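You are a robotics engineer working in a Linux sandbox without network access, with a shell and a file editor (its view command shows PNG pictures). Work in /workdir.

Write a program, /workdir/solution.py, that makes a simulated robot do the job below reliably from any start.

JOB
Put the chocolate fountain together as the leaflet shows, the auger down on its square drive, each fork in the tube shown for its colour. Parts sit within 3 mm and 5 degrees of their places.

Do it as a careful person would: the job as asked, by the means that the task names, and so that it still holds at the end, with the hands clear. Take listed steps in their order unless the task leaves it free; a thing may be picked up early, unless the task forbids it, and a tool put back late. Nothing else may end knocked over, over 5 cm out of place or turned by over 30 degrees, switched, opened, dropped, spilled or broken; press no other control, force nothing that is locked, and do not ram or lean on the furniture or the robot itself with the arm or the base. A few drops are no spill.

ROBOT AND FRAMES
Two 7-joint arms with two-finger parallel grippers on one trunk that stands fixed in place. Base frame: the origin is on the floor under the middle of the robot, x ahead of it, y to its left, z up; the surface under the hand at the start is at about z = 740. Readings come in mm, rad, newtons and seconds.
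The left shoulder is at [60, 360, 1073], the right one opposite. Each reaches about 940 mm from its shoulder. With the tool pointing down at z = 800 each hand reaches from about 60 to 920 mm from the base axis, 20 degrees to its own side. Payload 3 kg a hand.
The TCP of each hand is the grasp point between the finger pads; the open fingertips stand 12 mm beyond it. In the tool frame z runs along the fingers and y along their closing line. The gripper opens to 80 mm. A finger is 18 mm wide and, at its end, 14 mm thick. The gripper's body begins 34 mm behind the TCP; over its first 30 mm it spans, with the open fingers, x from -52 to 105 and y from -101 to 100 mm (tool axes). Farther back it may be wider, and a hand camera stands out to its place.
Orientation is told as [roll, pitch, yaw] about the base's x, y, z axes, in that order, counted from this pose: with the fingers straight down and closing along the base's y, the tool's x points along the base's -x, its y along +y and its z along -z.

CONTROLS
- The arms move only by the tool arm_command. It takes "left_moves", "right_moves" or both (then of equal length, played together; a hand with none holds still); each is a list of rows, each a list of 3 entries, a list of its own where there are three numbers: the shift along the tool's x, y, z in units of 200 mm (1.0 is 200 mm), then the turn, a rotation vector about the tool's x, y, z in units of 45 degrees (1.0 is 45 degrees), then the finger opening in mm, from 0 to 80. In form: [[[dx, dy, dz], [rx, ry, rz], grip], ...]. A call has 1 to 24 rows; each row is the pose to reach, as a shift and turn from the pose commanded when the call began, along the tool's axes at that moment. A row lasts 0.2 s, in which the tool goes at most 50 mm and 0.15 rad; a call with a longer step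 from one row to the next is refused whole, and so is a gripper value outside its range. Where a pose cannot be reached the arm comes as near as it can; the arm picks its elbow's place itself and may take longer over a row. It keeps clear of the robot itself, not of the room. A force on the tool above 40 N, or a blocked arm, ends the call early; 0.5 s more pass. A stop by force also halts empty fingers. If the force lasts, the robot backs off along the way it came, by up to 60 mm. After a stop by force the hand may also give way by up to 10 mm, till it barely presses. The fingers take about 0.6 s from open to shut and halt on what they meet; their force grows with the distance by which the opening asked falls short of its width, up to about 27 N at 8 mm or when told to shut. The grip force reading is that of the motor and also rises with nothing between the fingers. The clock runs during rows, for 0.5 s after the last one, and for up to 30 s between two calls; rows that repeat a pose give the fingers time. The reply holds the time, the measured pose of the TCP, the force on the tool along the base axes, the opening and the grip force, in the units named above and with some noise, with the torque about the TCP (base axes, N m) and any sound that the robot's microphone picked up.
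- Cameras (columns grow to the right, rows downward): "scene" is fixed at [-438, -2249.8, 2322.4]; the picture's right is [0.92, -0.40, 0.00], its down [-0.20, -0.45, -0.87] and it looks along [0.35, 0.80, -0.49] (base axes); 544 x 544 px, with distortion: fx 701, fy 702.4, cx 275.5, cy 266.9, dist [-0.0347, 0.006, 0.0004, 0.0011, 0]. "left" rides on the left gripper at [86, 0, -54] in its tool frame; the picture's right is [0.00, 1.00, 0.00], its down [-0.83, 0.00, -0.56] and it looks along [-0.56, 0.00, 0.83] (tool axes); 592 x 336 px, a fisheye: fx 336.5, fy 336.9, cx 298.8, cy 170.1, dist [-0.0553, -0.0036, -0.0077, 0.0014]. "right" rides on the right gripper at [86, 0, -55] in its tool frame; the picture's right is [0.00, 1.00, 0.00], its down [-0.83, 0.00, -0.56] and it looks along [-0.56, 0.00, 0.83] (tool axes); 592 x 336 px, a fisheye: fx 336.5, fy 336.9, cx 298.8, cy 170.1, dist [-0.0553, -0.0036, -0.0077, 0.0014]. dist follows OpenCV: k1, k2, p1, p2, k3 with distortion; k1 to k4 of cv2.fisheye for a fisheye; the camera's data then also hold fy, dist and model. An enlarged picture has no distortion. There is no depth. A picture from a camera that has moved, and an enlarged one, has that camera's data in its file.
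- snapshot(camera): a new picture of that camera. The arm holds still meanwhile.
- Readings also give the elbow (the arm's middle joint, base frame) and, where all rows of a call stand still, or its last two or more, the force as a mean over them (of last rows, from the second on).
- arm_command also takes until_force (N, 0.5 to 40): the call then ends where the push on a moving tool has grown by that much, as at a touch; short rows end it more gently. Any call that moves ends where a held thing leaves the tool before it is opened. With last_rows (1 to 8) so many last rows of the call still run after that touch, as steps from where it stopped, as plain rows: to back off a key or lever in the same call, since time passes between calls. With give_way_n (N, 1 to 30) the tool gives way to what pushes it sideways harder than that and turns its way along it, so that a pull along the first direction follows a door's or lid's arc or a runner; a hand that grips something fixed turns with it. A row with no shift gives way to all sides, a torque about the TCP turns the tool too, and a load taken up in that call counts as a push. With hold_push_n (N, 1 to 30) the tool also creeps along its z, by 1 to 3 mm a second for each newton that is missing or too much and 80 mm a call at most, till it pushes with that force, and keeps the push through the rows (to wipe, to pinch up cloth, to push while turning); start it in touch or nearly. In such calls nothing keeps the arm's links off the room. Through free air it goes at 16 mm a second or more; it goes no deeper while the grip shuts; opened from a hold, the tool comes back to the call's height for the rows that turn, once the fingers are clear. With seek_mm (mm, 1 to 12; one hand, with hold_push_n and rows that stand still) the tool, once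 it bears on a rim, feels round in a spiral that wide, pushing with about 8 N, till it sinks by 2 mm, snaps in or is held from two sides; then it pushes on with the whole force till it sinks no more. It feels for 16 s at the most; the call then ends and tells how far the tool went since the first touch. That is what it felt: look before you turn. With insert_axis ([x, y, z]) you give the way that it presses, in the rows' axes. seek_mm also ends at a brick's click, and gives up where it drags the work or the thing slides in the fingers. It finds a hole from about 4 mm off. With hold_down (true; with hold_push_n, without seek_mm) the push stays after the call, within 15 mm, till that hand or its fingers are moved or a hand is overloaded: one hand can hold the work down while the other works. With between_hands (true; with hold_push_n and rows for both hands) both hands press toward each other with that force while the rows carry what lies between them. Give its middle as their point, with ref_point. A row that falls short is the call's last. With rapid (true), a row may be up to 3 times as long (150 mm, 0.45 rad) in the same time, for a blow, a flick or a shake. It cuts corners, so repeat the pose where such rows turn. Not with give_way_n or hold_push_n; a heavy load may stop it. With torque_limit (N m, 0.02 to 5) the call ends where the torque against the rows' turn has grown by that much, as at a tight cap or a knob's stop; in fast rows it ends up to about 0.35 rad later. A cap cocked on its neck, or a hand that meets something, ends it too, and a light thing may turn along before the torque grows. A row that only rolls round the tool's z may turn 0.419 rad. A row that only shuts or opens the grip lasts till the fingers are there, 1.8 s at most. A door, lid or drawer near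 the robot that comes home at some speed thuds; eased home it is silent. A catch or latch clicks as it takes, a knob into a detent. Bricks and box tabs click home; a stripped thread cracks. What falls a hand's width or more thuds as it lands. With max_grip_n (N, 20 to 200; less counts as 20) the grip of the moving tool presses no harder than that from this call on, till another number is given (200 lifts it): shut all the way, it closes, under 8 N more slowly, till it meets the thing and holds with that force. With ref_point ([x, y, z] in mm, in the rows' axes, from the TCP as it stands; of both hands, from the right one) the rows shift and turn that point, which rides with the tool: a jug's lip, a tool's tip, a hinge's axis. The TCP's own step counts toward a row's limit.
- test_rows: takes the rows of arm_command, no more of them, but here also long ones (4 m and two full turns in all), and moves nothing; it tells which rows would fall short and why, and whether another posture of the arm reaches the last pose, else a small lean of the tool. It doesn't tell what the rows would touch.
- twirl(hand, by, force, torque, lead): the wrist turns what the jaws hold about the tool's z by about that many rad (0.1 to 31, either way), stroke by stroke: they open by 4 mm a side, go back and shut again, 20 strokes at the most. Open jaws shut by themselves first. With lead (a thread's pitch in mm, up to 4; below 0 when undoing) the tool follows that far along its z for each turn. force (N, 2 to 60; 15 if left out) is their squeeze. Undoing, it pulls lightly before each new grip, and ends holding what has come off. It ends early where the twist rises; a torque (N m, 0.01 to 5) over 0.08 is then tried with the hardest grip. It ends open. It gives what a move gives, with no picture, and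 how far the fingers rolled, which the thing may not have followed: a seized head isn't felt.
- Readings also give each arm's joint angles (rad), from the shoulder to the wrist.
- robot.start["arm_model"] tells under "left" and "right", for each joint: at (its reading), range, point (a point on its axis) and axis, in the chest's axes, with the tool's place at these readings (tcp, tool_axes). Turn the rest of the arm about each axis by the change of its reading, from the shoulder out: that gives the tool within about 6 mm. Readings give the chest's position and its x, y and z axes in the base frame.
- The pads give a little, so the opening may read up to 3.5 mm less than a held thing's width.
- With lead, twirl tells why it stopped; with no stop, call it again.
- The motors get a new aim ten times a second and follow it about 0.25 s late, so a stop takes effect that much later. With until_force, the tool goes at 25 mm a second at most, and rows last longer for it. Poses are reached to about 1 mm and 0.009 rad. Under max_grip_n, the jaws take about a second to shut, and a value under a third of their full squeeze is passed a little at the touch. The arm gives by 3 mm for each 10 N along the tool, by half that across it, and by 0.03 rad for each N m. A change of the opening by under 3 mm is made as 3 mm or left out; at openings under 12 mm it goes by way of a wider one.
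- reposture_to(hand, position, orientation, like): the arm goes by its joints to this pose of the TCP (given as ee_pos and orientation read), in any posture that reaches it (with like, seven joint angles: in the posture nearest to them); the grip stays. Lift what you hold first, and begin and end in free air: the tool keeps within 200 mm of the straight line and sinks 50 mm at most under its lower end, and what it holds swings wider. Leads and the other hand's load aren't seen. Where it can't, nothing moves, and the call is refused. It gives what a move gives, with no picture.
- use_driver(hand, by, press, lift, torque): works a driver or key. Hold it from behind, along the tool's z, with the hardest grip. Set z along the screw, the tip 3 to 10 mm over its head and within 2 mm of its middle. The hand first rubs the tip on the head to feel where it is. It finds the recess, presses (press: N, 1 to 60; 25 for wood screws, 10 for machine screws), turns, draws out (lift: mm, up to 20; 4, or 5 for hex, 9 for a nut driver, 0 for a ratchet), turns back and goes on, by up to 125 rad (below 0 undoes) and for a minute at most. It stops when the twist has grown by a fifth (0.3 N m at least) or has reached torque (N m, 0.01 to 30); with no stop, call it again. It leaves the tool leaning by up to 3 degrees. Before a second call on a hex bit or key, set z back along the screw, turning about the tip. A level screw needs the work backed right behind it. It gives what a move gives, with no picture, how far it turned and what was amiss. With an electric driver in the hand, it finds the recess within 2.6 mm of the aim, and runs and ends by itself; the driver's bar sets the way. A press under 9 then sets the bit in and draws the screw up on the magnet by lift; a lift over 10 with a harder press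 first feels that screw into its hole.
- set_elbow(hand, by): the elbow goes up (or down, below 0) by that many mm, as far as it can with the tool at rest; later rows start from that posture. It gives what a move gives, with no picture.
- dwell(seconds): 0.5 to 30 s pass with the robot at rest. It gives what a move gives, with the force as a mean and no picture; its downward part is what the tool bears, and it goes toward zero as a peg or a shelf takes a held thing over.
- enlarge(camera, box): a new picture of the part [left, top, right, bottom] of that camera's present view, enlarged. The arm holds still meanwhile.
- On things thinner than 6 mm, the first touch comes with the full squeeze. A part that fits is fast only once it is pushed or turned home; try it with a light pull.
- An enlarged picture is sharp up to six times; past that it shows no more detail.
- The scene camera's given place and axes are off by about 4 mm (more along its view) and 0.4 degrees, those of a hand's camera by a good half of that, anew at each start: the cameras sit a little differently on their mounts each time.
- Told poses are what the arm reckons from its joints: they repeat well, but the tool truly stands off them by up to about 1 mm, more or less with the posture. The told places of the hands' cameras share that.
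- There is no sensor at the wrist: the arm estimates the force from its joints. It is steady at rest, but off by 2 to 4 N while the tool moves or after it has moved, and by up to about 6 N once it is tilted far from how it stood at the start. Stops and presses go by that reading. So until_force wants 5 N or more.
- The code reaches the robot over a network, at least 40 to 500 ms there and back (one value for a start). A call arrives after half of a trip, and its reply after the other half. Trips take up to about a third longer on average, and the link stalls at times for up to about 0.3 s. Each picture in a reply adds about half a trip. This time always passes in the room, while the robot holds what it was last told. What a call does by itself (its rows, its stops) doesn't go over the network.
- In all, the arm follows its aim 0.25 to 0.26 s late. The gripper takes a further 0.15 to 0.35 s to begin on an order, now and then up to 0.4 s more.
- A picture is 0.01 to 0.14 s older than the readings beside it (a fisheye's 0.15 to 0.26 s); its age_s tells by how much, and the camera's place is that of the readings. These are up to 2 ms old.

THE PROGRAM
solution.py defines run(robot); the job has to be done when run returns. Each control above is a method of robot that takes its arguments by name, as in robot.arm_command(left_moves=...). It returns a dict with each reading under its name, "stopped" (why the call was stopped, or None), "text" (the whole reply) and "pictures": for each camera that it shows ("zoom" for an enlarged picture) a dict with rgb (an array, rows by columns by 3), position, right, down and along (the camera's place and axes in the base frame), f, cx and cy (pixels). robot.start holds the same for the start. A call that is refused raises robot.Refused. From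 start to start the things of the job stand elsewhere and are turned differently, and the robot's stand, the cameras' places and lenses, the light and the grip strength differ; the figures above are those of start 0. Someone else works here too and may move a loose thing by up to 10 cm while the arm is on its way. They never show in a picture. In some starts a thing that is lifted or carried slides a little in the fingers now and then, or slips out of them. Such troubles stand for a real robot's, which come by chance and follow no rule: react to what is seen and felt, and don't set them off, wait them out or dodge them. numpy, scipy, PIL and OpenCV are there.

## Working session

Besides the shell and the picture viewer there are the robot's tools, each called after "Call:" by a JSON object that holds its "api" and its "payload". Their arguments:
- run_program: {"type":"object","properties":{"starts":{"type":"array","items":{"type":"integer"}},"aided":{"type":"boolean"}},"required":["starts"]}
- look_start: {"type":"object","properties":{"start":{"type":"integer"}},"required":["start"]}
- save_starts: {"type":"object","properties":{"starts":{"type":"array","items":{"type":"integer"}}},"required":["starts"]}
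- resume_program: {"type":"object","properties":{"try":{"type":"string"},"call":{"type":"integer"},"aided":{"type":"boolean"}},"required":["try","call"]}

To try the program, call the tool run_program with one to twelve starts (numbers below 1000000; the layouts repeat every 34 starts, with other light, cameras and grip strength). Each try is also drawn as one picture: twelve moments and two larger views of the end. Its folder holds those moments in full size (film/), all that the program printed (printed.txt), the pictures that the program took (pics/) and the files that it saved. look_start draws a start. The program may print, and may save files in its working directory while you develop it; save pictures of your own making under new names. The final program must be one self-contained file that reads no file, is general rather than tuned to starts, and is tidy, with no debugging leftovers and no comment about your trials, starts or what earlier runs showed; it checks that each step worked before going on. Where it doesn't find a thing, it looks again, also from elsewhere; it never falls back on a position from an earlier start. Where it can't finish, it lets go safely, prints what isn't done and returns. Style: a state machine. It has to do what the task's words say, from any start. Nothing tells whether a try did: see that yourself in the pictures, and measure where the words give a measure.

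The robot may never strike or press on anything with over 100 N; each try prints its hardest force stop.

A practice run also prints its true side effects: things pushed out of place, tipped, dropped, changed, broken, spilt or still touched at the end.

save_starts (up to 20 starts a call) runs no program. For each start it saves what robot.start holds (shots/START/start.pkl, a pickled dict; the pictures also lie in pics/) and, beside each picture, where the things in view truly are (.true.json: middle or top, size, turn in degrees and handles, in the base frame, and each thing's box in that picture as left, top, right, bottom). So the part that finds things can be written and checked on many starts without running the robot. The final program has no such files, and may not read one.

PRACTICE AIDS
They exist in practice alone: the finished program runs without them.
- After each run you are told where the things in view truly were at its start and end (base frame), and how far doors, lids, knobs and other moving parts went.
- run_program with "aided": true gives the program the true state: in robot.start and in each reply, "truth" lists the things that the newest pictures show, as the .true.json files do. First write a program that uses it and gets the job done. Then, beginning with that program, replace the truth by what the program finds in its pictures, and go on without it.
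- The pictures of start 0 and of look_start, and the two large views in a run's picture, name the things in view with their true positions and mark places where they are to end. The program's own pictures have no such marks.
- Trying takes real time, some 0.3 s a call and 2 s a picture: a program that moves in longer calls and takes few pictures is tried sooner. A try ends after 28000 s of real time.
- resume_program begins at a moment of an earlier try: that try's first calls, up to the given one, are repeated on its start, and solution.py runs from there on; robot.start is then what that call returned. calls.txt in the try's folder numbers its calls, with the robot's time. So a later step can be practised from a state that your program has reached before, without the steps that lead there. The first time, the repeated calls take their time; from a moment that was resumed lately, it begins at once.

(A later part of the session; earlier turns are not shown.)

```bash
cd /workdir; sed -n 251,540p src/h_job.py; cat dev/t13.py; cat dev/wrap.py
```

```text
        return self.take

    # -------------------------------------------------------------------------------- handling

    def take(self):
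        """Takes the errand's thing. Its place counts as unknown from the look till the fingers have it."""
        rig, scene, errand = self.rig, self.scene, self.errand
        hand, thing = errand.hand, errand.thing
        self.travel(hand, backed(errand.pick), errand.opening)
        scene.lose(thing)
        seen = plain(fit_loose(rig.look_at(hand, thing, *[scene.pot] * (thing.kind == "auger" and not thing.lying)), thing, scene))
        if norm(seen.top - thing.top) > 18:
            scene.add(seen)
            return self.choose
        standing = seen.kind in SLIM and seen.tilt < 7
        gripped = seen.at(seen.top, frame_about(UP, seen.axes[:, 0])) if standing else seen
        yaw = errand.pick[3] + seen.lying * wrap(bearing(seen.up) - bearing(thing.up))
        scene.shunned.append((hand, errand.pick))
        rig.grasp(hand, gripped, grips(gripped, [errand.style], np.array([yaw]))[0, 0], errand.style.width)
        scene.shunned.pop()
        if standing:
            rig.go(hand, shifted(rig.pose(hand), (seen.foot - seen.top) * [1, 1, 0]), 5.0)
        rig.lift(hand, lift_off(scene.space(), rig.held(hand)))
        return self.carry_on()

    def carry_on(self):
        """The state that takes the errand on from a lifted load."""
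        if self.rig.holder() != self.errand.placer:
            return self.hand_over
        return {"seat": self.seat, "plant": self.plant, "aside": self.put_aside}[self.errand.purpose]

    def fit_load(self, hand, eye):
        """The load of a hand as the camera of the hand eye shows it. It may have slid and swung between the pads."""
        held, (tcp, axes), among = self.rig.held(hand), self.rig.frame(hand), self.scene.things()
        view, across, options = self.rig.look_at(eye, held, among=among), 1.5 if eye == hand else 3.0, []
        side, ahead = axes[:, 1], np.cross(axes[:, 1], held.up)
        for slide, swing in ((4, 2), (12, 9), (20, 25)):
            shifts = [slide * held.up, across * side, (2.5 if eye == hand and held.tilt < 20 else min(slide, 10)) * ahead]
            found = fit(view, held, shifts, [swing * side, across * ahead, *[8 * held.up] * (held.kind == "auger")], tcp, among)
            options.append(found._replace(score=found.score - 0.002 * swing))
        if held.kind == "fork" and eye != hand:
            views = [self.rig.look_at(hand, held), view]
            return best(fit_across(views, option.thing, among) for option in options)
        return best(options)

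    def check_load(self, hand):
        self.rig.hold(hand, plain(self.fit_load(hand, hand)))

    def bring(self, hand, target, clear):
        """Carries the load to a height over its target. Tells the yaw in which to let it down."""
        yaw = self.errand.drop[3]
        poses = poses_for(self.rig.load[hand], target, placing_yaws(target, yaw))
        pose = poses[np.argmax(rate(self.scene.space(), hand, poses, release_opening(target), clear * UP) - 0.1 * np.abs(poses[:, 3] - yaw))]
        self.travel(hand, drawn_in(hand, shifted(pose, clear * UP)))
        return pose[3]

    def line_up(self, hand, target, clear):
        """Brings the load over its target, finds how it sits in the fingers and allows for that."""
        self.bring(hand, target, clear + 25)
        self.check_load(hand)
        return self.bring(hand, target, clear)

    def let_down(self, hand, target, yaw, height, force=8.0):
        """Lowers the load from a height over its target till it touches. Tells how high it stays."""
        pose = poses_for(self.rig.load[hand], target, np.array(yaw))
        if pose[2] + height > self.rig.pose(hand)[2] + 1:
            self.rig.lift(hand, (pose[2] + height - self.rig.pose(hand)[2]) * UP)
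        self.rig.settle(hand, shifted(pose, height * UP))
        self.rig.feel(hand, -(height + SEATED + 4) * UP, force)
        return self.rig.pose(hand)[2] - pose[2]

    def touch_down(self, hand, target, yaw, height, rest, force=8.0):
        """Like let_down. If the load stays neither at its target nor at rest over it, it may have slid, so it is looked at."""
        high = self.let_down(hand, target, yaw, height, force)
        if min(abs(high), abs(high - rest)) > 3 and high < rest + 10:
            self.check_load(hand)
        return self.rig.held(hand).foot[2] - target.foot[2]

    def peck(self, hand, target, yaw, clear, rest=0.0):
        """Feels about till the load sinks to its target, or to rest over it. Tells how high it stays."""
        height = clear
        for count, offset in enumerate(PECKS):
            high = self.touch_down(hand, target.at(target.top + offset), yaw, height, rest)
            if -SEATED < high < rest + SEATED:
                return high
            if high < 0 and count > 0:
                break
            height = min(high + 5, clear)
            if count % 6 == 0:
                self.rig.lift(hand, (clear - high) * UP)
                self.check_load(hand)
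                height = clear
        raise Trouble(f"the {target.name} does not go into its place")

    def seat(self):
        hand, target = self.errand.placer, self.scene.seat(self.scene.built)
        clear, self.errand = entry(self.scene, target, self.scene.built), self.errand._replace(target=target)
        high = self.peck(hand, target, self.line_up(hand, target, clear), clear, DRIVE_HEIGHT * (target.kind == "auger"))
        return self.turn_auger if high > SEATED else self.check_seated

    def turn_auger(self):
        """Turns the auger step by step till its socket drops over the square drive."""
        hand, target = self.errand.placer, self.errand.target
        held, yaw = self.rig.held(hand), self.rig.pose(hand)[3]
        target = target.at(np.r_[held.foot[:2], target.top[2]])
        square = wrap(bearing(target.axes[:, 0]) - bearing(held.axes[:, 0]), 90)
        for step in sorted(np.arange(-45, 45, 5.0), key=abs):
            if self.touch_down(hand, target, yaw + wrap(square + step, 90), DRIVE_HEIGHT + 3, DRIVE_HEIGHT, 6.0) < SEATED:
                return self.check_seated
        raise Trouble("the auger does not drop on its drive")

    def hand_over(self):
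        rig, giver, taker = self.rig, self.errand.hand, self.errand.placer
        style = top_style(self.errand.thing, self.errand.drop[4])
        give, take = plan_meeting(self.scene, giver, rig.load[giver], style)
        self.travel(giver, give)
        self.reach(taker, backed(take), style.width + 22)
        seen = plain(self.fit_load(giver, taker))
        rig.hold(giver, seen)
        rig.grasp(taker, seen, grips(seen, [style], take[3:4])[0, 0], style.width)
        rig.let_go(giver)
        return self.carry_on()

    def plant(self):
        hand, colour = self.errand.placer, self.errand.thing.colour
        target, tube = self.scene.planted_fork(colour), self.scene.tube(colour)
        clear = entry(self.scene, target, self.scene.built)
        yaw = self.line_up(hand, target, clear + 8)
        target = target.at(plain(fit_upright(self.rig.look_at(hand, tube), tube, 12)).top + HANDLE_LENGTH * UP)
        self.errand = self.errand._replace(target=target)
        self.peck(hand, target, yaw, clear)
        return self.check_seated

    def check_seated(self):
        hand, target, among = self.errand.placer, self.errand.target, self.scene.things()
        shown = target.at(target.top, frame_about(UP, self.rig.let_go(hand).axes[:, 0]))
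        found = fit(self.rig.look_at(hand, shown, among=among), shown, AXES * [4, 4, 14], among=among)
        if not is_plain(found, -0.1) or not at_home(found.thing, target):
            raise Trouble(f"the {target.name} is not seen in its place")
        self.scene.tick_off(target)
        return self.choose

    def put_aside(self):
        hand, target = self.errand.placer, self.errand.target
        self.bring(hand, target, 40.0)
        found = self.fit_load(hand, hand)
        if is_plain(found, 0.05):
            self.rig.hold(hand, found.thing)
        self.let_down(hand, target, self.bring(hand, target, 20.0), 20.0, 6.0)
        self.moved[target.name] += 1
        left = self.rig.let_go(hand)
        if abs(target.tilt - target.resting_tilt()) < 1:
            self.scene.add(target.at(np.r_[left.top[:2], target.top[2]], frame_about(target.up, left.axes[:, 0])))
        else:
            self.scene.lose(left)
        return self.choose

    def travel(self, hand, goal, opening=None):
        """Takes a hand to a pose, with the other hand parked."""
        self.park(OTHER[hand])
        self.reach(hand, goal, opening)

    def park(self, hand):
        if effort(self.rig.pose(hand) - PARKED[hand]) > 20:
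            self.reach(hand, PARKED[hand], tolerance=100.0)

    def reach(self, hand, goal, opening=None, tolerance=15.0):
        """Takes a hand to a pose through free space. It turns in stages, and smaller ones when it is tilted, to keep the elbow up."""
        rig, other, laden = self.rig, OTHER[hand], bool(self.rig.load[hand])
        space = self.scene.space(other=whole_arm(other, rig.pose(other), rig.balls(other)))
        for margin in (22.0, 10.0, 2.0):
            route = space.route(hand, rig.pose(hand), goal, rig.balls(hand), margin, laden)
            if route is not None:
                break
        else:
            raise Trouble(f"the {hand} hand finds no free way")
        for leg, end in enumerate(route):
            if opening is not None and not laden and leg == len(route) - 1:
                rig.grip[hand] = min(float(opening), 80.0)
            start = rig.pose(hand)
            turn = 55 if max(abs(start[4]), abs(end[4])) < 32 else 25
            for pose in np.linspace(start, end, 2 + int(max(effort(end - start) / 330, norm((end - start)[3:]) / turn)))[1:]:
                rig.go(hand, pose)
                self.tend_elbow(hand)
        if effort(goal - rig.pose(hand)) > tolerance:
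            raise Trouble(f"the {hand} hand does not reach its place")

    def tend_elbow(self, hand):
        if self.scene.space().gap(carried(self.rig.pose(hand), self.rig.balls(hand))) > 15:
            self.rig.raise_elbow(hand)

    # --------------------------------------------------------------------------- after trouble

    def recover(self):
        """Gets the hands clear of whatever they were at."""
        rig, space = self.rig, self.scene.space()
        if rig.last:
            self.scene.lose(rig.last)
        for hand in sorted(HANDS, key=lambda hand: bool(rig.load[hand])):
            self.tend_elbow(hand)
            if rig.load[hand]:
                rig.lift(hand, lift_off(space, rig.held(hand)))
            elif effort(rig.pose(hand) - PARKED[hand]) > 20:
                rig.fingers(hand, max(rig.opening(hand), rig.grip[hand], 20))
                here, back = space.gap(whole_arm(hand, np.array([rig.pose(hand), backed(rig.pose(hand))]), rig.balls(hand)))
                if back > min(here, 5) - 1:
                    rig.draw_back(hand)
        rig.last = None
        return self.resurvey if self.calibrated else self.survey

    def resurvey(self):
        """Finds whether what stands on the table has been moved, and leads to what is lost."""
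        scene, plan = self.scene, Plan(self.look_over(), *SURVEY_AREA, 1.5)
        scene.base = find_base(plan, scene.base)
        for thing in [thing for thing in (scene.pot, *scene.loose) if thing.stands_on_table()]:
            for found in find_parts(plan, [thing.kind], [other for other in scene.things() if other is not thing and other.kind != "auger"]):
                if 6 < norm(found.top - thing.top) < 130:
                    scene.shift(thing, found)
        if self.rig.holder():
            return self.relieve
        if not scene.missing():
            return self.choose
        self.leads = find_leads(Plan(self.first_views, *SURVEY_AREA, 1.5), plan, scene, scene.missing()[0])
        return self.search

    def search(self):
        """Looks closely at the next lead to a lost thing."""
        scene = self.scene
        if not self.leads:
            self.misses += 1
            raise Trouble(f"the {scene.missing()[0].name} is not in sight")
        lead, views = self.leads.pop(0), []
        for hand, pose in plan_looks(scene, lead.middle, (280, 330, 240)[self.misses % 3]):
            self.travel(hand, pose, 80)
            views.append(self.rig.look(hand, lead.middle[None], 60 + lead.shape.height / 2))
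        found = locate(views, lead, scene)
        if is_plain(found, -0.03) and norm(found.thing.middle - lead.middle) > 0.5 * lead.shape.height + 10 and not found.thing.rests_on_table():
            self.leads.insert(0, found.thing)
            return self.search
        if not is_plain(found, 0.03):
            return self.search
        if at_home(found.thing, scene.home(lead)):
            scene.tick_off(lead)
        else:
            scene.add(rested(found.thing))
        self.misses = 0
        return self.choose

    def relieve(self):
        """With a load in hand: tries once more with one that cannot stand by itself, and else puts it down."""
        hand = self.rig.holder()
        if self.retried or self.rig.load[hand].kind not in SLIM:
            with contextlib.suppress(Trouble):
                self.errand = plan_relief(self.scene, hand, self.rig.load[hand])
        self.retried = True
        return self.carry_on()

    # ---------------------------------------------------------------------------------- endings

    def finish(self):
        for hand in HANDS:
            self.park(hand)
        print("the fountain is assembled")

    def give_up(self):
        """Puts down what is held, on bare table or else where it is, draws the hands back and tells what is left to do."""
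        rig, hand = self.rig, self.rig.holder()
        with contextlib.suppress(*self.faults):
            if hand:
                self.errand = plan_relief(self.scene, hand, rig.load[hand])
                self.put_aside()
        with contextlib.suppress(*self.faults):
            if rig.holder():
                rig.feel(hand, (TABLE - rig.pose(hand)[2]) * UP, 6.0)
                rig.let_go(hand)
        for hand in HANDS:
            with contextlib.suppress(*self.faults):
                self.park(hand)
        print("not done:", ", ".join(thing.name for thing in self.scene.wanted()) if self.scene.base else "the whole job")


def run(robot):
    Job(robot).run()
from t2 import *
def body(load=None,o=80): return np.concatenate([HAND_BALLS,finger_balls(o)]+([load.balls()] if load else []))
def parked(h): return whole_arm(OTHER[h],PARKED[OTHER[h]],body())
def trip(S,h,a,b,load=None,o=80):
    sp=S.space(other=parked(h)); t0=time.time()
    for m in MARGINS:
        r=sp.route(h,a,b,body(load,o),m,bool(load))
        if r is not None: break
    return m,r,time.time()-t0
MARGINS=globals().get('MARGINS',(22.,10.,2.))
if __name__=='__main__':
    np.set_printoptions(suppress=True,precision=0,linewidth=200)
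    S=scene_of(7); S.room.far=1018; S.room.leaflet=np.array([825,80.]); S.built=5; S.loose=[t for t in S.loose if t.kind in('small','crown','auger','fork')]
    for d in (280,330,240):
      for h,p in plan_looks(S,np.array([932,-182,774.]),d):
        print(h,p,rate(S.space(),h,p[None],80.,0*UP),S.space().gap(whole_arm(h,p,body())),arm_state(h,p)[1],trip(S,h,np.array([660,-20,1060,0,-10.]),p))
    S=scene_of(27); S.room.left=680; S.room.far=1084; S.built=4; th=[t for t in S.loose if t.kind=='medium'][0]; S.loose=[t for t in S.loose if t.kind in('small','crown','auger','fork')]
    p=np.array([920.6,568,777.7,180,48]); load=th.into(p[:3],tool_axes(p)); a=shifted(p,30*UP); b=np.array([523.6,74.2,956.7+70,-30,48])
    print(S.space().gap(whole_arm('left',a,body(load,45))),trip(S,'left',a,b,load,45))
    for dx,dy,dz in itertools.product((0,-40,-80,-130,-200),(0,-30),(0,45,100,170)):
        q=shifted(a,[dx,dy,dz]); print((dx,dy,dz),S.space().gap(whole_arm('left',q,body(load,45))).round(),arm_state('left',q)[1].round(),end=' | ')


# ======================= DEV WRAPPER =======================
import pickle, time as _time, sys as _sys, traceback
np.set_printoptions(suppress=True, precision=1, linewidth=200)
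_N={'fountain base':'base','fountain basin':'basin','riser tube':'riser','large tier':'large','medium tier':'medium','small tier':'small','fountain crown':'crown','auger':'auger','narrow pot':'pot','dipping fork':'fork'}
class _D: calls=0; truth=[]; recs=[]; job=None; state=''; pend=[]; t0=_time.process_time(); w0=_time.time()
class _Proxy:
    def __init__(s,r): s._r=r; s.start=r.start; s.Refused=r.Refused
    def __getattr__(s,n):
        f=getattr(s._r,n)
        def g(**k):
            if _time.time()-_D.w0>globals().get('_WALL',3000) or _D.calls>2500: raise KeyError('dev limit')
            _flush(); r=f(**k); _D.calls+=1
            if n in('snapshot','enlarge'):
                _D.truth=r.get('truth',[])
                for p in r['pictures'].values(): p['n']=_D.calls; p['truth']=_D.truth
            elif r.get('stopped') and ('until_force' not in k or 'left the' in r['stopped'] or max(norm(np.array(r[h+'_contact_force'])) for h in HANDS)>16 or 'above' in r['stopped'] or 'back' in r['stopped']): print('   STOP',_D.calls,r['stopped'][:110],[r[h+'_ee_pos'] for h in HANDS if h+'_moves' in k])
            snd=[l for l in r.get('text','').split('\n') if 'sound' in l.lower() or 'thud' in l.lower() or 'heard' in l.lower()]
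            if snd: print('   SOUND',_D.calls,snd)
            return r
        return g
def _true_top(th,T):
    k={'spigot':None,'tube':None,'knob':'auger','handle':'fork'}.get(th.kind,th.kind); out=[]
    for t in T:
        kk=_N.get(t['name']); c=np.array(t['centre'],float)
        if kk=='base':
            ax=c-32*heading(t['yaw']); ax[2]=840
            if k=='base': out.append((ax,t))
            if th.kind=='tube': out+=[(ax+turned(t['yaw'])@np.r_[p,-6],t) for p in TUBE_PLACES]
        elif kk==k or (th.kind=='spigot' and kk in('basin','riser')):
            H=KINDS[kk].height if kk else 0
            if kk: out.append((c+(10*UP if kk=='basin' else H/2*th.up),t))
    return min(out,key=lambda o:norm(o[0]-th.top),default=(None,None))
_fit=fit
def fit(view,thing,*a,**k):
    f=_fit(view,thing,*a,**k); _D.pend.append((view,thing,f,_D.state)); return f
def _flush():
    P,_D.pend=_D.pend,[]
    for kind in dict.fromkeys('tier' if p[1].kind in TIERS else p[1].kind for p in P):
        Q=[p for p in P if ('tier' if p[1].kind in TIERS else p[1].kind)==kind]
        view,th,f,st=max(Q,key=lambda p:p[2].score); tt,t=_true_top(f.thing,view.picture.get('truth',[]))
        s=f"   fit#{view.picture['n']} {f.thing.name} {f.score:.2f} d{f.thing.top-th.top} up{np.degrees(f.thing.up[:2]) if not f.thing.lying else round(bearing(f.thing.up),1)}"
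        if len(Q)>1: s+=' 2nd %.2f'%sorted(p[2].score for p in Q)[-2]
        if tt is not None: s+=f" ERR{f.thing.top-tt} tilt{t['tilt']}"+(f" dyaw{wrap(bearing(f.thing.axes[:,0])-t['yaw']):.1f}" if kind in('base','auger') else '')
        print(s)
        _D.recs.append(dict(n=view.picture['n'],state=st,pic={k:v for k,v in view.picture.items() if k!='rgb'},tcp=view.tcp,tool=view.tool,place=view.place,cam=view.axes,opening=getattr(view,'opening',80),
            guess=(th.kind,th.top,th.axes),found=(f.thing.kind,f.thing.top,f.thing.axes),score=f.score))
_view=Rig._view
def _v(self,hand,picture):
    v=_view(self,hand,picture); v.opening=self.opening(hand); picture['hand']=hand; picture['mount']=self.mount[hand]; return v
Rig._view=_v
def _swivel(rig,h):
    tcp,R=rig.frame(h); W=arm_state(h,rig.pose(h))[0]; w=W[0,:3]*8/9+W[1,:3]/9; line=unit(w-shoulder(h)); ab=unit(UP-line*line[2]); e=np.array(rig.reply[h+'_elbow'])-shoulder(h)
    return np.degrees(np.arctan2(dot(e,np.cross(line,ab)),dot(e,ab)))
_locate=locate; _V=[]
def locate(views,lead,scene):
    t0=_time.process_time(); f=_locate(views,lead,scene); _D.pend=[]; T=[t for v in views for t in v.picture.get('truth',[]) if _N.get(t['name'])==lead.kind]
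    t=min(T,key=lambda t:norm(f.thing.middle-t['centre']),default=None)
    print(f"    locate#{views[0].picture['n']} {lead.name} lead{lead.middle} -> {f.score:.2f} {f.thing.middle} tilt {f.thing.tilt:.0f}"+(f" ERR{f.thing.middle-t['centre']} tilt{t['tilt']}" if t else '')+f" cpu {_time.process_time()-t0:.0f}")
    P=lambda t:(t.kind,t.top,t.axes,t.colour)
    _V.append(dict(views=[dict(n=v.picture['n'],pic={k:x for k,x in v.picture.items() if k!='rgb'},tcp=v.tcp,tool=v.tool,opening=v.opening) for v in views],lead=P(lead),known=[P(t) for t in scene.things()],found=P(f.thing),score=f.score)); pickle.dump(_V,open('locs.pkl','wb'))
    return f
def _wrap_state(name):
    f=getattr(Job,name)
    def g(self):
        _flush(); _D.state=name; e=self.errand
        if name!='choose': print(f"[{_D.calls} t{self.rig.reply['time']:.0f}] {name}"+(f" {e.purpose} {e.thing.name} {e.hand} {e.score:.0f} pick{e.pick} drop{e.drop}" if name=='take' else ''))
        try: return f(self)
        finally:
            _flush()
            if name=='resurvey' and self.leads and self.scene.missing(): print('    leads',[l.middle.round().astype(int).tolist() for l in self.leads])
            if name=='survey': print('   ',self.scene.base and (self.scene.base.top[:2],round(bearing(self.scene.base.axes[:,0]))),' '.join(f'{t.colour or t.kind}{t.top[:2].round().astype(int)}' for t in self.scene.loose))
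            if name=='calibrate': print('   mounts',{h:np.round(m,2).tolist() for h,m in self.rig.mount.items()},self.scene.base.top,bearing(self.scene.base.axes[:,0]),'left',self.scene.room.left,'edge',self.scene.room.edge,'far',self.scene.room.far)
    g.__name__=name; setattr(Job,name,g)
import inspect as _i
for _n,_f in list(vars(Job).items()):
    if callable(_f) and _f.__code__.co_argcount==1 and _n not in('run','progress','carry_on','look_over') and not _n.startswith('_'): _wrap_state(_n)
_ld=Job.let_down
def _let(self,hand,target,yaw,height,force=8.0):
    h=_ld(self,hand,target,yaw,height,force); print(f"   down#{_D.calls} high {h:.1f} foot-off {(self.rig.held(hand).foot-self.errand.target.foot)[:2]} yaw {yaw:.0f} F{self.rig.reply[hand+'_contact_force']}"); return h
Job.let_down=_let
_go=Rig.go
def _g(self,hand,goal,pace=40.0):
    _go(self,hand,goal,pace); e=effort(goal-self.pose(hand)); sw=_swivel(self,hand)
    if e>6 or abs(sw)>20: print(f"   go#{_D.calls} {hand} {goal} off {e:.1f} swivel {sw:.0f} slack {arm_state(hand,goal)[1]:.0f} q{np.round(self.reply[hand+'_joint angles'],2).tolist()}")
Rig.go=_g
def run(robot):
    out=_sys.stdout; _sys.stdout=open('log.txt','w',buffering=1)
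    try:
        _D.job=Job(_Proxy(robot)); _D.job.MOST_TROUBLES=globals().get('_MOST',Job.MOST_TROUBLES); _D.job.run()
    except Exception: traceback.print_exc(file=_sys.stdout)
    finally:
        _flush(); pickle.dump(_D.recs,open('recs.pkl','wb')); j=_D.job
        _sys.stdout.close(); _sys.stdout=out
        print('END progress',j.progress(),'troubles',dict(j.troubles),'calls',_D.calls,'cpu',round(_time.process_time()-_D.t0),'t',j.rig.reply['time'])
```

```bash
cd /workdir; cat src/d_survey.py; cat dev/t2.py; cat dev/ed.py; cat dev/x5.py; cat dev/s1.sh
```

```text
# -------------------------------------------------------------------------------------- survey

SURVEY_AREA = ((290, -500), (1060, 700))


def find_base(plan, before=None):
    """The base, by its housing or, near where it was before, by the basin on it. Its plate and tubes tell its heading and bear it out."""
    scores = plan.score("base")
    if before:
        scores = np.maximum(scores, plan.score("basin", STEPS[0][1] - KINDS["basin"].height)) * (norm(plan.grid - before.top[:2]) < 170)
    axis, score = plan.peak(scores)
    if score < 0.3 and not before:
        raise Trouble("the base is not in sight")
    dark = plan.share(12.0, lambda log: features(log)[..., 0] < plan.wood[0] - 0.6)
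    rims = cv2.dilate(plan.ring(7.0, TUBE_TOP), np.ones((5, 5)))
    plate = [(x, y) for x in (100, 112, 124, 136) for y in range(-74, 75, 12)]
    beyond = [(x, y) for x in (100, 112, 124, 136) for y in (-90, 90)] + [(152, y) for y in range(-74, 75, 21)]

    def shown(base):
        return sum(weight * plan.at(image, base.top[:2] + np.array(points) @ base.axes[:2, :2].T).mean()
                   for weight, image, points in ((1, dark, plate), (-0.5, dark, beyond), (1, rims, TUBE_PLACES)))
    base = max((Thing("base", np.r_[axis, TABLE + KINDS["base"].height], turned(yaw)) for yaw in range(360)), key=shown)
    return before if before and shown(before) > shown(base) - 0.15 else base


def plan_distance(points, things):
    """How far places lie from the outlines of things, as seen from above."""
    least = np.full(points.shape[:-1], np.inf)
    for thing in things:
        for radius, low, high, *aside in thing.shape.body:
            a, b = (thing.foot[:2] + thing.axes[:2] @ np.r_[aside or (0, 0), z] for z in (low, high))
            share = np.clip(dot(points - a, b - a) / max(dot(b - a, b - a), 1.0), 0, 1)
            least = np.minimum(least, norm(points - a - share[..., None] * (b - a)) - radius)
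    return least


def find_parts(plan, kinds, known):
    """Upright parts of these kinds, the plainest first, each beside what is known by then."""
    found, gaps = [], plan_distance(plan.grid, known)
    for kind in sorted(kinds, key=("basin", "large", "pot", "crown", "riser", "small", "medium").index):
        score = plan.score(kind)
        if kind == "pot":
            blue = plan.share(25.0, lambda log: features(log)[..., 1] < plan.wood[1] - 0.75)
            score = score * np.minimum(1, 3 * cv2.GaussianBlur(blue.astype(np.float32), (0, 0), 12 / plan.step))
        radius = max(body[0] for body in KINDS[kind].body)
        place, peak = plan.peak(score * (gaps > radius - 10))
        if peak > 0.28:
            found.append(Thing(kind, np.r_[place, TABLE + KINDS[kind].height]))
            gaps = np.minimum(gaps, plan_distance(plan.grid, found[-1:]))
    return found


def lying_fork(colour, middle, yaw, bed):
    """A fork with the middle of its handle at this place and height, and its tines along yaw."""
    return Thing("fork", np.r_[middle[:2], TABLE + bed] - HANDLE_LENGTH / 2 * heading(yaw), frame_about(-heading(yaw), UP), colour)


def find_forks(plan, colours, known):
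    """Lying forks, by the coloured strips of their handles. They are taken to point away from the robot."""
    found, free = [], plan_distance(plan.grid, known) > 0
    for colour in colours:
        share = plan.share(19.0, lambda log: tint(log, colour) > 0.1) * free
        strips = []
        for outline in cv2.findContours((share > 0.4).astype(np.uint8), cv2.RETR_EXTERNAL, cv2.CHAIN_APPROX_NONE)[0]:
            a, b, c, _ = plan.low + plan.step * cv2.boxPoints(cv2.minAreaRect(outline))[:, ::-1]
            short, long = sorted((b - a, c - b), key=norm)
            strips.append((np.hypot((norm(long) - HANDLE_LENGTH) / 25, (norm(short) - 14) / 12), (a + c) / 2, wrap(bearing(long), 180)))
        misfit, middle, yaw = min(strips, key=lambda strip: strip[0], default=(np.inf, None, None))
        if misfit < 1.3:
            found.append(lying_fork(colour, middle, yaw, FORK_BEDS[0]))
    return found


def novelty(before, plan, known, height=18.0):
    """For each place, how plainly something that is neither wood nor known has turned up there since the plan before."""
    points, hits, seen = np.insert(plan.grid, 2, TABLE + height, -1), 0, 0
    for view, (old, old_weight), (new, new_weight) in zip(plan.views, before.layers(height), plan.layers(height)):
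        weight = np.minimum(old_weight, new_weight) * (1 - sampled(view.covered_by(known), view.project(points)))
        if (weight > 0.2).any():
            change, strange = (image - np.median(image[weight > 0.2], 0) for image in (features(new - old), features(new)))
            size = np.minimum(norm(change * [0.5, 1, 1.5]) / 0.25, np.hypot(np.minimum(strange[..., 1], 0), 1.5 * strange[..., 2]) / 0.35)
            hits, seen = hits + weight * np.clip(1.5 * size - 0.5, 0, 1), seen + weight
    return hits / (seen + 0.08)


def blobs(plan, image):
    """The middles of the bright patches of a plan, the largest first."""
    image = cv2.GaussianBlur(image.astype(np.float32), (0, 0), 5 / plan.step)
    count, labels = cv2.connectedComponents((image > 0.3).astype(np.uint8))
    patches = sorted((labels == label for label in range(1, count)), key=lambda patch: -image[patch].sum())
    return [plan.grid[patch].mean(0) for patch in patches]


def leaflet_marks(feet):
    """Where the plan's four marks stand, over these points of the leaflet's lower edge."""
    lean = np.radians(LEAFLET_LEAN)
    return feet[..., None, :] + MARKS_UP[:, None] * np.array([np.sin(lean), 0, np.cos(lean)])


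def read_marks(view, low, high):
    """The colours of the plan's marks from the top down, the point of the lower edge under them, and a score."""
    x, y = np.meshgrid(*(np.arange(a, b, 0.8) for a, b in zip(low, high)))
    feet = np.stack([x.ravel(), y.ravel(), np.full(x.size, TABLE)], -1)
    pixels = view.project(leaflet_marks(feet)).transpose(1, 0, 2)
    near, around = (cv2.GaussianBlur(hue(view.log), (0, 0), size * view.scale(feet.mean(0))) for size in (1.0, 7.0))
    spots, tints = sampled((near - around) * view.open[..., None], pixels), {}
    for colour, value in COLOURS.items():
        way = unit(np.subtract(value, NEUTRALS["steel"]))
        tints[colour] = spots @ way - np.abs(spots @ [-way[1], way[0]])
    scores = {order: np.min([tints[colour][row] for row, colour in enumerate(order)], 0) for order in itertools.permutations(COLOURS)}
    order = max(scores, key=lambda option: scores[option].max())
    return order, feet[scores[order].argmax()], float(scores[order].max())


def solve_mount(sightings, base):
    """From pairs of a view and the base as it shows there: the camera's shift and turn on its mount, and the base."""
    marks = np.array([(0, 0, 0), *((*place, TUBE_TOP - base.shape.height) for place in TUBE_PLACES)])
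    pixels = [view.project(seen.top + marks @ seen.axes.T) for view, seen in sightings]

    def gaps(values):
        points = base.top + values[6:9] + marks @ (turned(values[9]) @ base.axes).T
        rows = [values / [2.5, 2.5, 4, 0.25, 0.25, 0.25, 50, 50, 0.6, 20]]
        for (view, _), seen in zip(sightings, pixels):
            view.remount(values[:6])
            rows.append((view.project(points) - seen).ravel() / view.scale(base.top) / 0.4)
        return np.concatenate(rows)
    values = least_squares(gaps, np.zeros(10), loss="soft_l1").x
    return values[:6], base.at(base.top + np.r_[values[6:8], 0], turned(values[9]) @ base.axes)


class Room:
    """The table with its walls, the leaflet's stand, and the things on it that are no part of the job."""

    STRANGE_HEIGHT, SHELF_HEIGHT, SHELF_DEPTH = 112.0, 480.0, 260.0

    def __init__(self, views, things, marks_foot):
        self.plan = Plan(views, np.subtract(SURVEY_AREA[0], 100), np.add(SURVEY_AREA[1], 100), 4.0)
        self.leaflet = marks_foot[:2] + [0, MARKS_ASIDE]
        self.far = self.leaflet[0] + LEAFLET_DEPTH
        (x, y), wood = np.moveaxis(self.plan.grid, -1, 0), Plan(views, *SURVEY_AREA, 4.0).wood

        def not_wood(log):
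            bright, warm, green = np.moveaxis(features(log) - wood, -1, 0)
            return ((np.abs(warm) > 0.33) | (np.abs(green) > 0.09) | (bright < -1.0)) & (log.max(-1) < np.log(245))
        other, raised = self.plan.share(0.0, not_wood), self.plan.share(35.0, not_wood)
        covered = (plan_distance(self.plan.grid, things) < 0).astype(np.uint8)
        ours = cv2.fillConvexPoly(np.zeros_like(covered), cv2.convexHull(cv2.findNonZero(covered)), 1) > 0

        warmth = self.plan.share(0.0, lambda log: features(log)[..., 1] - wood[1])
        warmth = np.median(warmth[(x[:, 0] > x[ours].min()) & (x[:, 0] < x[ours].max() - 60)], 0)
        walled = np.convolve(warmth, np.repeat([-1, 1], 4), "same") * (np.abs(y[0] - y[ours].max() - 90) < 100)
        self.left = y[0, walled.argmax()] + 4

        beside = (spread(ours, 4.0) > 25) & (y < self.left - 60) & (x < self.leaflet[0] - 30) & (x > x[ours].min())
        strange = cv2.morphologyEx((beside & (other > 0.5) & (raised > 0.4)).astype(np.uint8), cv2.MORPH_OPEN, np.ones((3, 3)))
        self.strange = spread(strange > 0, 4.0)
        table = ours | (self.plan.share(0.0, lambda log: ~not_wood(log)) > 0.45)
        self.inland = spread(cv2.morphologyEx(table.astype(np.uint8), cv2.MORPH_CLOSE, np.ones((5, 5))) == 0, 4.0)
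        self.edge = x[(self.inland[:, ours.any(0)] > 0).mean(1).cumsum().searchsorted(2.0), 0]

    def exposure(self, points):
        """How much nearer than is safe places lie to the table's open edge."""
        return np.maximum(self.edge + 120 - points[..., 0], 0)

    def distance(self, points):
        x, y, z = np.moveaxis(points, -1, 0)
        z, lean = z - TABLE, np.radians(LEAFLET_LEAN)
        shelf = np.hypot(np.maximum(self.far - self.SHELF_DEPTH - x, 0), np.maximum(self.SHELF_HEIGHT - z, 0))
        leaflet = np.max([(self.leaflet[0] - x) * np.cos(lean) + z * np.sin(lean), np.abs(y - self.leaflet[1]) - LEAFLET_WIDTH / 2,
                          z - LEAFLET_LENGTH * np.cos(lean)], 0)
        strange = np.hypot(self.plan.at(self.strange, points), np.maximum(z - self.STRANGE_HEIGHT, 0))
        return np.min([z + 8, self.far - x, self.left - y, shelf, leaflet - 4, strange], 0)


def spread(mask, step):
    """For each place of a plan, how far it lies from the mask."""
    return np.minimum(cv2.distanceTransform((~mask).astype(np.uint8), cv2.DIST_L2, 5) * step, 1000.0)
from common import *
from lay import things
exec(src('abcdef'))
SH={9:(0,100),14:(0,50),22:(-50,50),26:(0,50),30:(0,50)}
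class FakePlan(Plan):
    def __init__(s,low,high,step):
        s.low,s.step=np.array(low,float),step; s.grid=np.stack(np.meshgrid(*(np.arange(a,b,step) for a,b in zip(low,high)),indexing='ij'),-1)
def scene_of(s):
    TT=things(s); T=truth(TT); sh=np.array(SH.get(s,(0,0)))
    for t in TT:
        if t['name'] in('door slab','side wall','gable wall'): sh=np.array(t['centre'][:2])-[{'d':581,'s':623,'g':707}[t['name'][0]],-495]
    if abs(sh[0])>60: sh[0]=0
    R=Room.__new__(Room); R.plan=FakePlan((190,-580),(1160,800),4.); x,y=np.moveaxis(R.plan.grid,-1,0)
    R.leaflet=np.array([875+sh[0],30+sh[1]]); R.far=R.leaflet[0]+193; R.left=585+sh[1]
    R.strange=spread((abs(x-670-sh[0])<90)&(y<-430+sh[1]),4.); R.inland=spread((x<325)|(y>575+sh[1])|(x>R.far),4.); R.edge=325
    S=Scene(); S.room=R; b=T['base'][0]; S.base=Thing('base',np.r_[b[:2],840],turned(b[3])); S.pot=Thing('pot',np.r_[T['auger'][0][:2],815])
    S.loose=[Thing(k,np.r_[t[:2],740+KINDS[k].height+8*(k=='auger')]) for k in('basin','riser','large','medium','small','crown','auger') for t in T[k]]
    S.order=('blue','green','yellow','red'); S.rest=T['rest'][0][:2] if 'rest' in T else np.array([0,0.])
    for f,c in zip(T.get('fork',[]),np.random.default_rng(s).permutation(list(COLOURS))): S.loose.append(lying_fork(str(c),f[:3]-37*heading(f[3]+90),f[3]+90,20))
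    return S
def fmt(e): return f"{(e.thing.colour or e.thing.kind)[:3]}{'*' if e.purpose=='aside' else ''}{e.hand[0].upper()}{e.pick[4]:.0f}:{e.score:.0f}"
if __name__=='__main__':
  for s in map(int,sys.argv[1:]):
    S=scene_of(s); moved=Counter(); line=f'{s:2d} n{[len(plan_sights(S,h)) for h in HANDS]}'; t0=time.time()
    while S.built<9:
        e=next_part(S,moved)
        if e.purpose=='aside' or e.score<12: line+=' '+fmt(e)
        if e.purpose=='aside': moved[e.thing.name]+=1; S.lose(e.thing); S.loose.append(e.target)
        else: S.lose(e.thing); S.built+=1
    line+=f' ({time.time()-t0:.0f}s) |'; t0=time.time()
    while S.loose:
        e=next_fork(S,moved); line+=' '+fmt(e); k=wrap(e.pick[3]-bearing(e.thing.up),180)
        if abs(k)>1: line+=f'k{k:.0f}'
        if e.purpose=='aside': moved[e.thing.name]+=1; S.lose(e.thing); S.loose.append(e.target)
        else:
            S.lose(e.thing); load=squared(e.thing,e.pick).into(e.pick[:3],tool_axes(e.pick))
            try: g,t=plan_meeting(S,e.hand,load,top_style(load,e.drop[4])); line+=f'@{g[0]:.0f},{g[1]:.0f},{g[2]-740:.0f}'
            except Trouble: line+='!MEET'
            a=wrap(e.drop[3]-bearing(S.base.axes[:,0])-180)
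            if e.drop[4] or abs(a)>1: line+=f'/t{e.drop[4]:.0f},{a:.0f}'
            S.planted.append(e.thing.colour)
    print(line,f'({time.time()-t0:.0f}s)',flush=True)
def sub(name,*pairs):
    import glob
    p=glob.glob(f'/workdir/src/{name}*.py')[0] if len(name)==1 else name; s=open(p).read()
    for a,b in zip(pairs[::2],pairs[1::2]):
        assert s.count(a)==1,(p,s.count(a),a[:80])
        s=s.replace(a,b)
    open(p,'w').write(s)
def block(name,start,end,new):
    import glob
    p=glob.glob(f'/workdir/src/{name}*.py')[0]; s=open(p).read()
    assert s.count(start)==1,(start,s.count(start)); a=s.index(start); b=s.index(end,a+1) if end else len(s)
    open(p,'w').write(s[:a]+new+s[b:])

_rng=np.random.default_rng(int(_time.time()*1000)%100000); _cmd=Rig._command
_due={k:int(_rng.random()<p) for k,p in globals().get('_P',dict(basin=.4,riser=.9,large=.4,medium=.4,small=.4,auger=.6,crown=.6,fork=1)).items()}; _due['fork']*=2; _fuse={}
def _c(self,hand,rows,**k):
    L=self.load[hand]
    if L and not k and _due[L.kind] and len(rows)>1 and not self.load[OTHER[hand]]:
        if L.kind not in _fuse: _fuse[L.kind]=_rng.uniform(2,globals().get('_ROWS',40))*(2 if L.kind=='fork' else 1)+(_rng.integers(0,3)*45 if L.kind=='riser' else 0)
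        _fuse[L.kind]-=len(rows)
        if _fuse[L.kind]<0:
            n=max(int(len(rows)+_fuse.pop(L.kind)),0); _due[L.kind]-=1; rows=[[a,b,(g if i<n else min(self.opening(hand)+16,80))] for i,(a,b,g) in enumerate(rows[:n+4])]
            self.reply=self.robot.arm_command(**{hand+'_moves':rows}); h=self.held(hand); print('   EMULATED SLIP',L.name,h.middle,'tilt',round(h.tilt))
            self.reply=self.robot.dwell(seconds=0.5); rows=[[[0,0,0],[0,0,0],0]]; _cmd(self,hand,rows); raise Trouble('emulated, still held')
    return _cmd(self,hand,rows,**k)
Rig._command=_c
#!/bin/bash
python dev/sum.py $1_start$2 ${3:-190} 2>&1 | awk -v s="== $1_start$2" '/^==/{p=($0==s)} p' | uniq | head -${4:-70}
```

```bash
cd /workdir/; timeout 250 python dev/t13.py; ls runs | tail -15
```

```text
right [ 843. -206.  947.   15.  -12.] [-54.] -33.408699874405784 46.31517484461381 (2.0, None, 3.93304181098938)
right [ 847. -147.  947.  -22.  -12.] [-54.] -33.408699874405784 20.158595575918525 (2.0, None, 3.126518964767456)
right [ 807. -182.  984.    0.  -12.] [-48.] -44.06370485003606 71.30030916847954 (22.0, array([[ 807., -182.,  984.,    0.,  -12.]]), 0.02923893928527832)
right [ 856. -282.  984.   52.  -12.] [-54.] -50.0 26.70811560145455 (2.0, None, 8.032987833023071)
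right [ 912. -185.  930.  188.   20.] [-55.] -6.3904643006849255 1.6236406359392959 (2.0, None, 1.818192720413208)
right [ 869. -199.  917.   15.  -12.] [-54.] -3.6839008013421335 21.56790641601833 (2.0, None, 1.4411609172821045)
0.6829719543457031 (2.0, None, 1.6006035804748535)
(0, 0, 0) 1.0 6.0 | (0, 0, 45) 1.0 6.0 | (0, 0, 100) 3.0 -7.0 | (0, 0, 170) 3.0 -22.0 | (0, -30, 0) -26.0 3.0 | (0, -30, 45) -26.0 3.0 | (0, -30, 100) -6.0 1.0 | (0, -30, 170) 33.0 -23.0 | (-40, 0, 0) -1.0 9.0 | (-40, 0, 45) -1.0 7.0 | (-40, 0, 100) 3.0 5.0 | (-40, 0, 170) 3.0 0.0 | (-40, -30, 0) -30.0 9.0 | (-40, -30, 45) -30.0 7.0 | (-40, -30, 100) -23.0 4.0 | (-40, -30, 170) 33.0 3.0 | (-80, 0, 0) 3.0 7.0 | (-80, 0, 45) 3.0 12.0 | (-80, 0, 100) 3.0 9.0 | (-80, 0, 170) 3.0 5.0 | (-80, -30, 0) -6.0 -2.0 | (-80, -30, 45) -6.0 4.0 | (-80, -30, 100) 1.0 8.0 | (-80, -30, 170) 33.0 4.0 | (-130, 0, 0) 3.0 1.0 | (-130, 0, 45) 3.0 3.0 | (-130, 0, 100) 3.0 11.0 | (-130, 0, 170) 3.0 8.0 | (-130, -30, 0) 29.0 -9.0 | (-130, -30, 45) 29.0 -7.0 | (-130, -30, 100) 33.0 1.0 | (-130, -30, 170) 33.0 8.0 | (-200, 0, 0) 3.0 13.0 | (-200, 0, 45) 3.0 11.0 | (-200, 0, 100) 3.0 11.0 | (-200, 0, 170) 3.0 10.0 | (-200, -30, 0) 33.0 7.0 | (-200, -30, 45) 33.0 7.0 | (-200, -30, 100) 33.0 -1.0 | (-200, -30, 170) 33.0 7.0 | 026_start30
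026_start32
026_start8
027_start15
027_start16
027_start18
027_start19
027_start20
027_start24
027_start25
027_start26
027_start27
027_start28
027_start31
027_start7
```

```bash
cd /workdir/; grep -n "swivel\|hand_over\|STOP\|: the" runs/027_start28/log.txt | cut -c1-220 | tail -50
```

```text
39:   STOP 181 stopped in row 5 (left hand): the held thing left the tool; the commanded pose is now the measured one [[596.2, 499.3, 806.5]]
40:take: the large tier has slipped out of the fingers
77:take: the riser is not where it was
129:[596 t1052] hand_over
140:[667 t1172] hand_over
156:[765 t1337] hand_over
157:   go#771 left [ 408.1   55.  1009.1  -60.1  -45.4] off 1.3 swivel -20 slack 5 q[1.6, -0.41, -1.03, 2.88, -0.21, -0.22, -0.35]
158:   STOP 774 stopped in row 6 (left hand): the arm was blocked; the commanded pose is now the measured one [[392.6, 85.9, 997.5]]
159:hand_over: the left arm was stopped: stopped in row 6 (left hand): the arm was blocked; the commanded pose is now the measured one
161:   go#775 left [ 396.9   69.2 1022.1  -74.3  -55.4] off 1.1 swivel -45 slack 44 q[1.78, -0.74, -1.54, 2.78, -1.27, -0.15, 0.08]
163:   STOP 776 stopped in row 2 (left hand): the arm was blocked; the commanded pose is now the measured one [[396.4, 70.2, 1022.2]]
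165:resurvey: the left arm was stopped: stopped in row 2 (left hand): the arm was blocked; the commanded pose is now the measured one
167:   STOP 777 stopped in row 3 (left hand): the arm was blocked (forearm on something outside); the commanded pose is now th [[387.1, 64.9, 1027.9]]
168:recover: the left arm was stopped: stopped in row 3 (left hand): the arm was blocked (forearm on something outside); the commanded pose is now the measured one
170:   go#780 left [ 392.3   48.  1052.5  -73.9  -54.7] off 1.0 swivel -43 slack 35 q[1.75, -0.76, -1.39, 2.78, -1.15, -0.08, 0.07]
172:   STOP 781 stopped in row 4 (left hand): the arm was blocked (forearm on something outside); the commanded pose is now th [[401.9, 70.2, 1055.8]]
174:resurvey: the left arm was stopped: stopped in row 4 (left hand): the arm was blocked (forearm on something outside); the commanded pose is now the measured one
179:[809 t1420] hand_over
190:[879 t1549] hand_over
```

```bash
cd /workdir/; for r in runs/027_* runs/026_*; do echo $r $(grep -c swivel $r/log.txt) $(grep swivel $r/log.txt | sed 's/.*swivel \(-\?[0-9]*\).*/\1/' | sort -n | sed -n '1p;$p' | tr '\n' ' '); done; grep -h swivel runs/027_*/log.txt | awk '{for(i=1;i<=NF;i++) if($i=="swivel" && ($(i+1)>30 || $(i+1)<-30)) print}' | cut -c1-170 | head -50
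```

```text
runs/027_start15 0
runs/027_start16 1 -21 -21
runs/027_start18 0
runs/027_start19 1 26 26
runs/027_start20 3 -31 -25
runs/027_start24 3 -32 22
runs/027_start25 3 -21 24
runs/027_start26 1 -22 -22
runs/027_start27 9 23 42
runs/027_start28 3 -45 -20
runs/027_start31 1 -32 -32
runs/027_start7 0
runs/026_start1 2 -40 -21
runs/026_start16 5 -46 -22
runs/026_start18 1 -4 -4
runs/026_start2 5 -69 30
runs/026_start23 1 -49 -49
runs/026_start24 9 -47 -23
runs/026_start25 18 -26 -2
runs/026_start26 6 -58 42
runs/026_start27 0
runs/026_start30 2 -34 -25
runs/026_start32 0
runs/026_start8 3 -39 -32
   go#555 left [ 400.  400. 1150.    0.    0.] off 1.4 swivel -31 slack 89 q[0.62, -0.83, -0.55, 2.48, -0.4, 1.43, 0.28]
   go#824 left [ 486.3  108.7 1038.4  -57.5  -49.9] off 0.7 swivel -32 slack 22 q[1.62, -0.57, -1.24, 2.78, -0.23, -0.14, -0.53]
   go#927 left [ 486.4  109.5 1038.2  -57.3  -50. ] off 0.7 swivel -32 slack 22 q[1.62, -0.57, -1.23, 2.78, -0.17, -0.14, -0.58]
   go#256 left [921.5 569.3 809.7 180.1  48.5] off 1.9 swivel 42 slack 6 q[0.06, 1.44, -0.62, 0.78, 1.59, 0.41, 2.02]
   go#257 left [920.8 569.2 838.  180.   48.3] off 0.6 swivel 40 slack 6 q[0.09, 1.36, -0.62, 0.87, 1.57, 0.43, 2.01]
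   go#258 left [920.7 569.5 867.5 180.1  48.3] off 1.3 swivel 38 slack 6 q[0.1, 1.29, -0.63, 0.93, 1.54, 0.46, 2.03]
   go#259 left [921.3 569.1 898.5 180.1  48.1] off 1.0 swivel 37 slack -5 q[0.12, 1.23, -0.64, 0.99, 1.52, 0.47, 2.04]
   go#260 left [920.8 569.5 927.9 180.1  48.3] off 0.4 swivel 36 slack -11 q[0.14, 1.17, -0.66, 1.02, 1.48, 0.49, 2.07]
   go#261 left [921.  569.2 958.1 180.1  48.3] off 16.9 swivel 41 slack -18 q[0.19, 1.18, -0.77, 1.03, 1.55, 0.55, 2.08]
   go#262 left [920.6 569.2 971.2 180.   48.3] off 17.4 swivel 41 slack -20 q[0.19, 1.16, -0.77, 1.05, 1.55, 0.56, 2.07]
   go#775 left [ 396.9   69.2 1022.1  -74.3  -55.4] off 1.1 swivel -45 slack 44 q[1.78, -0.74, -1.54, 2.78, -1.27, -0.15, 0.08]
   go#780 left [ 392.3   48.  1052.5  -73.9  -54.7] off 1.0 swivel -43 slack 35 q[1.75, -0.76, -1.39, 2.78, -1.15, -0.08, 0.07]
   go#669 left [ 499.6  150.5 1118.   -62.9  -55.2] off 1.0 swivel -32 slack 54 q[1.28, -0.69, -0.85, 2.69, 0.56, 0.19, -1.26]
```

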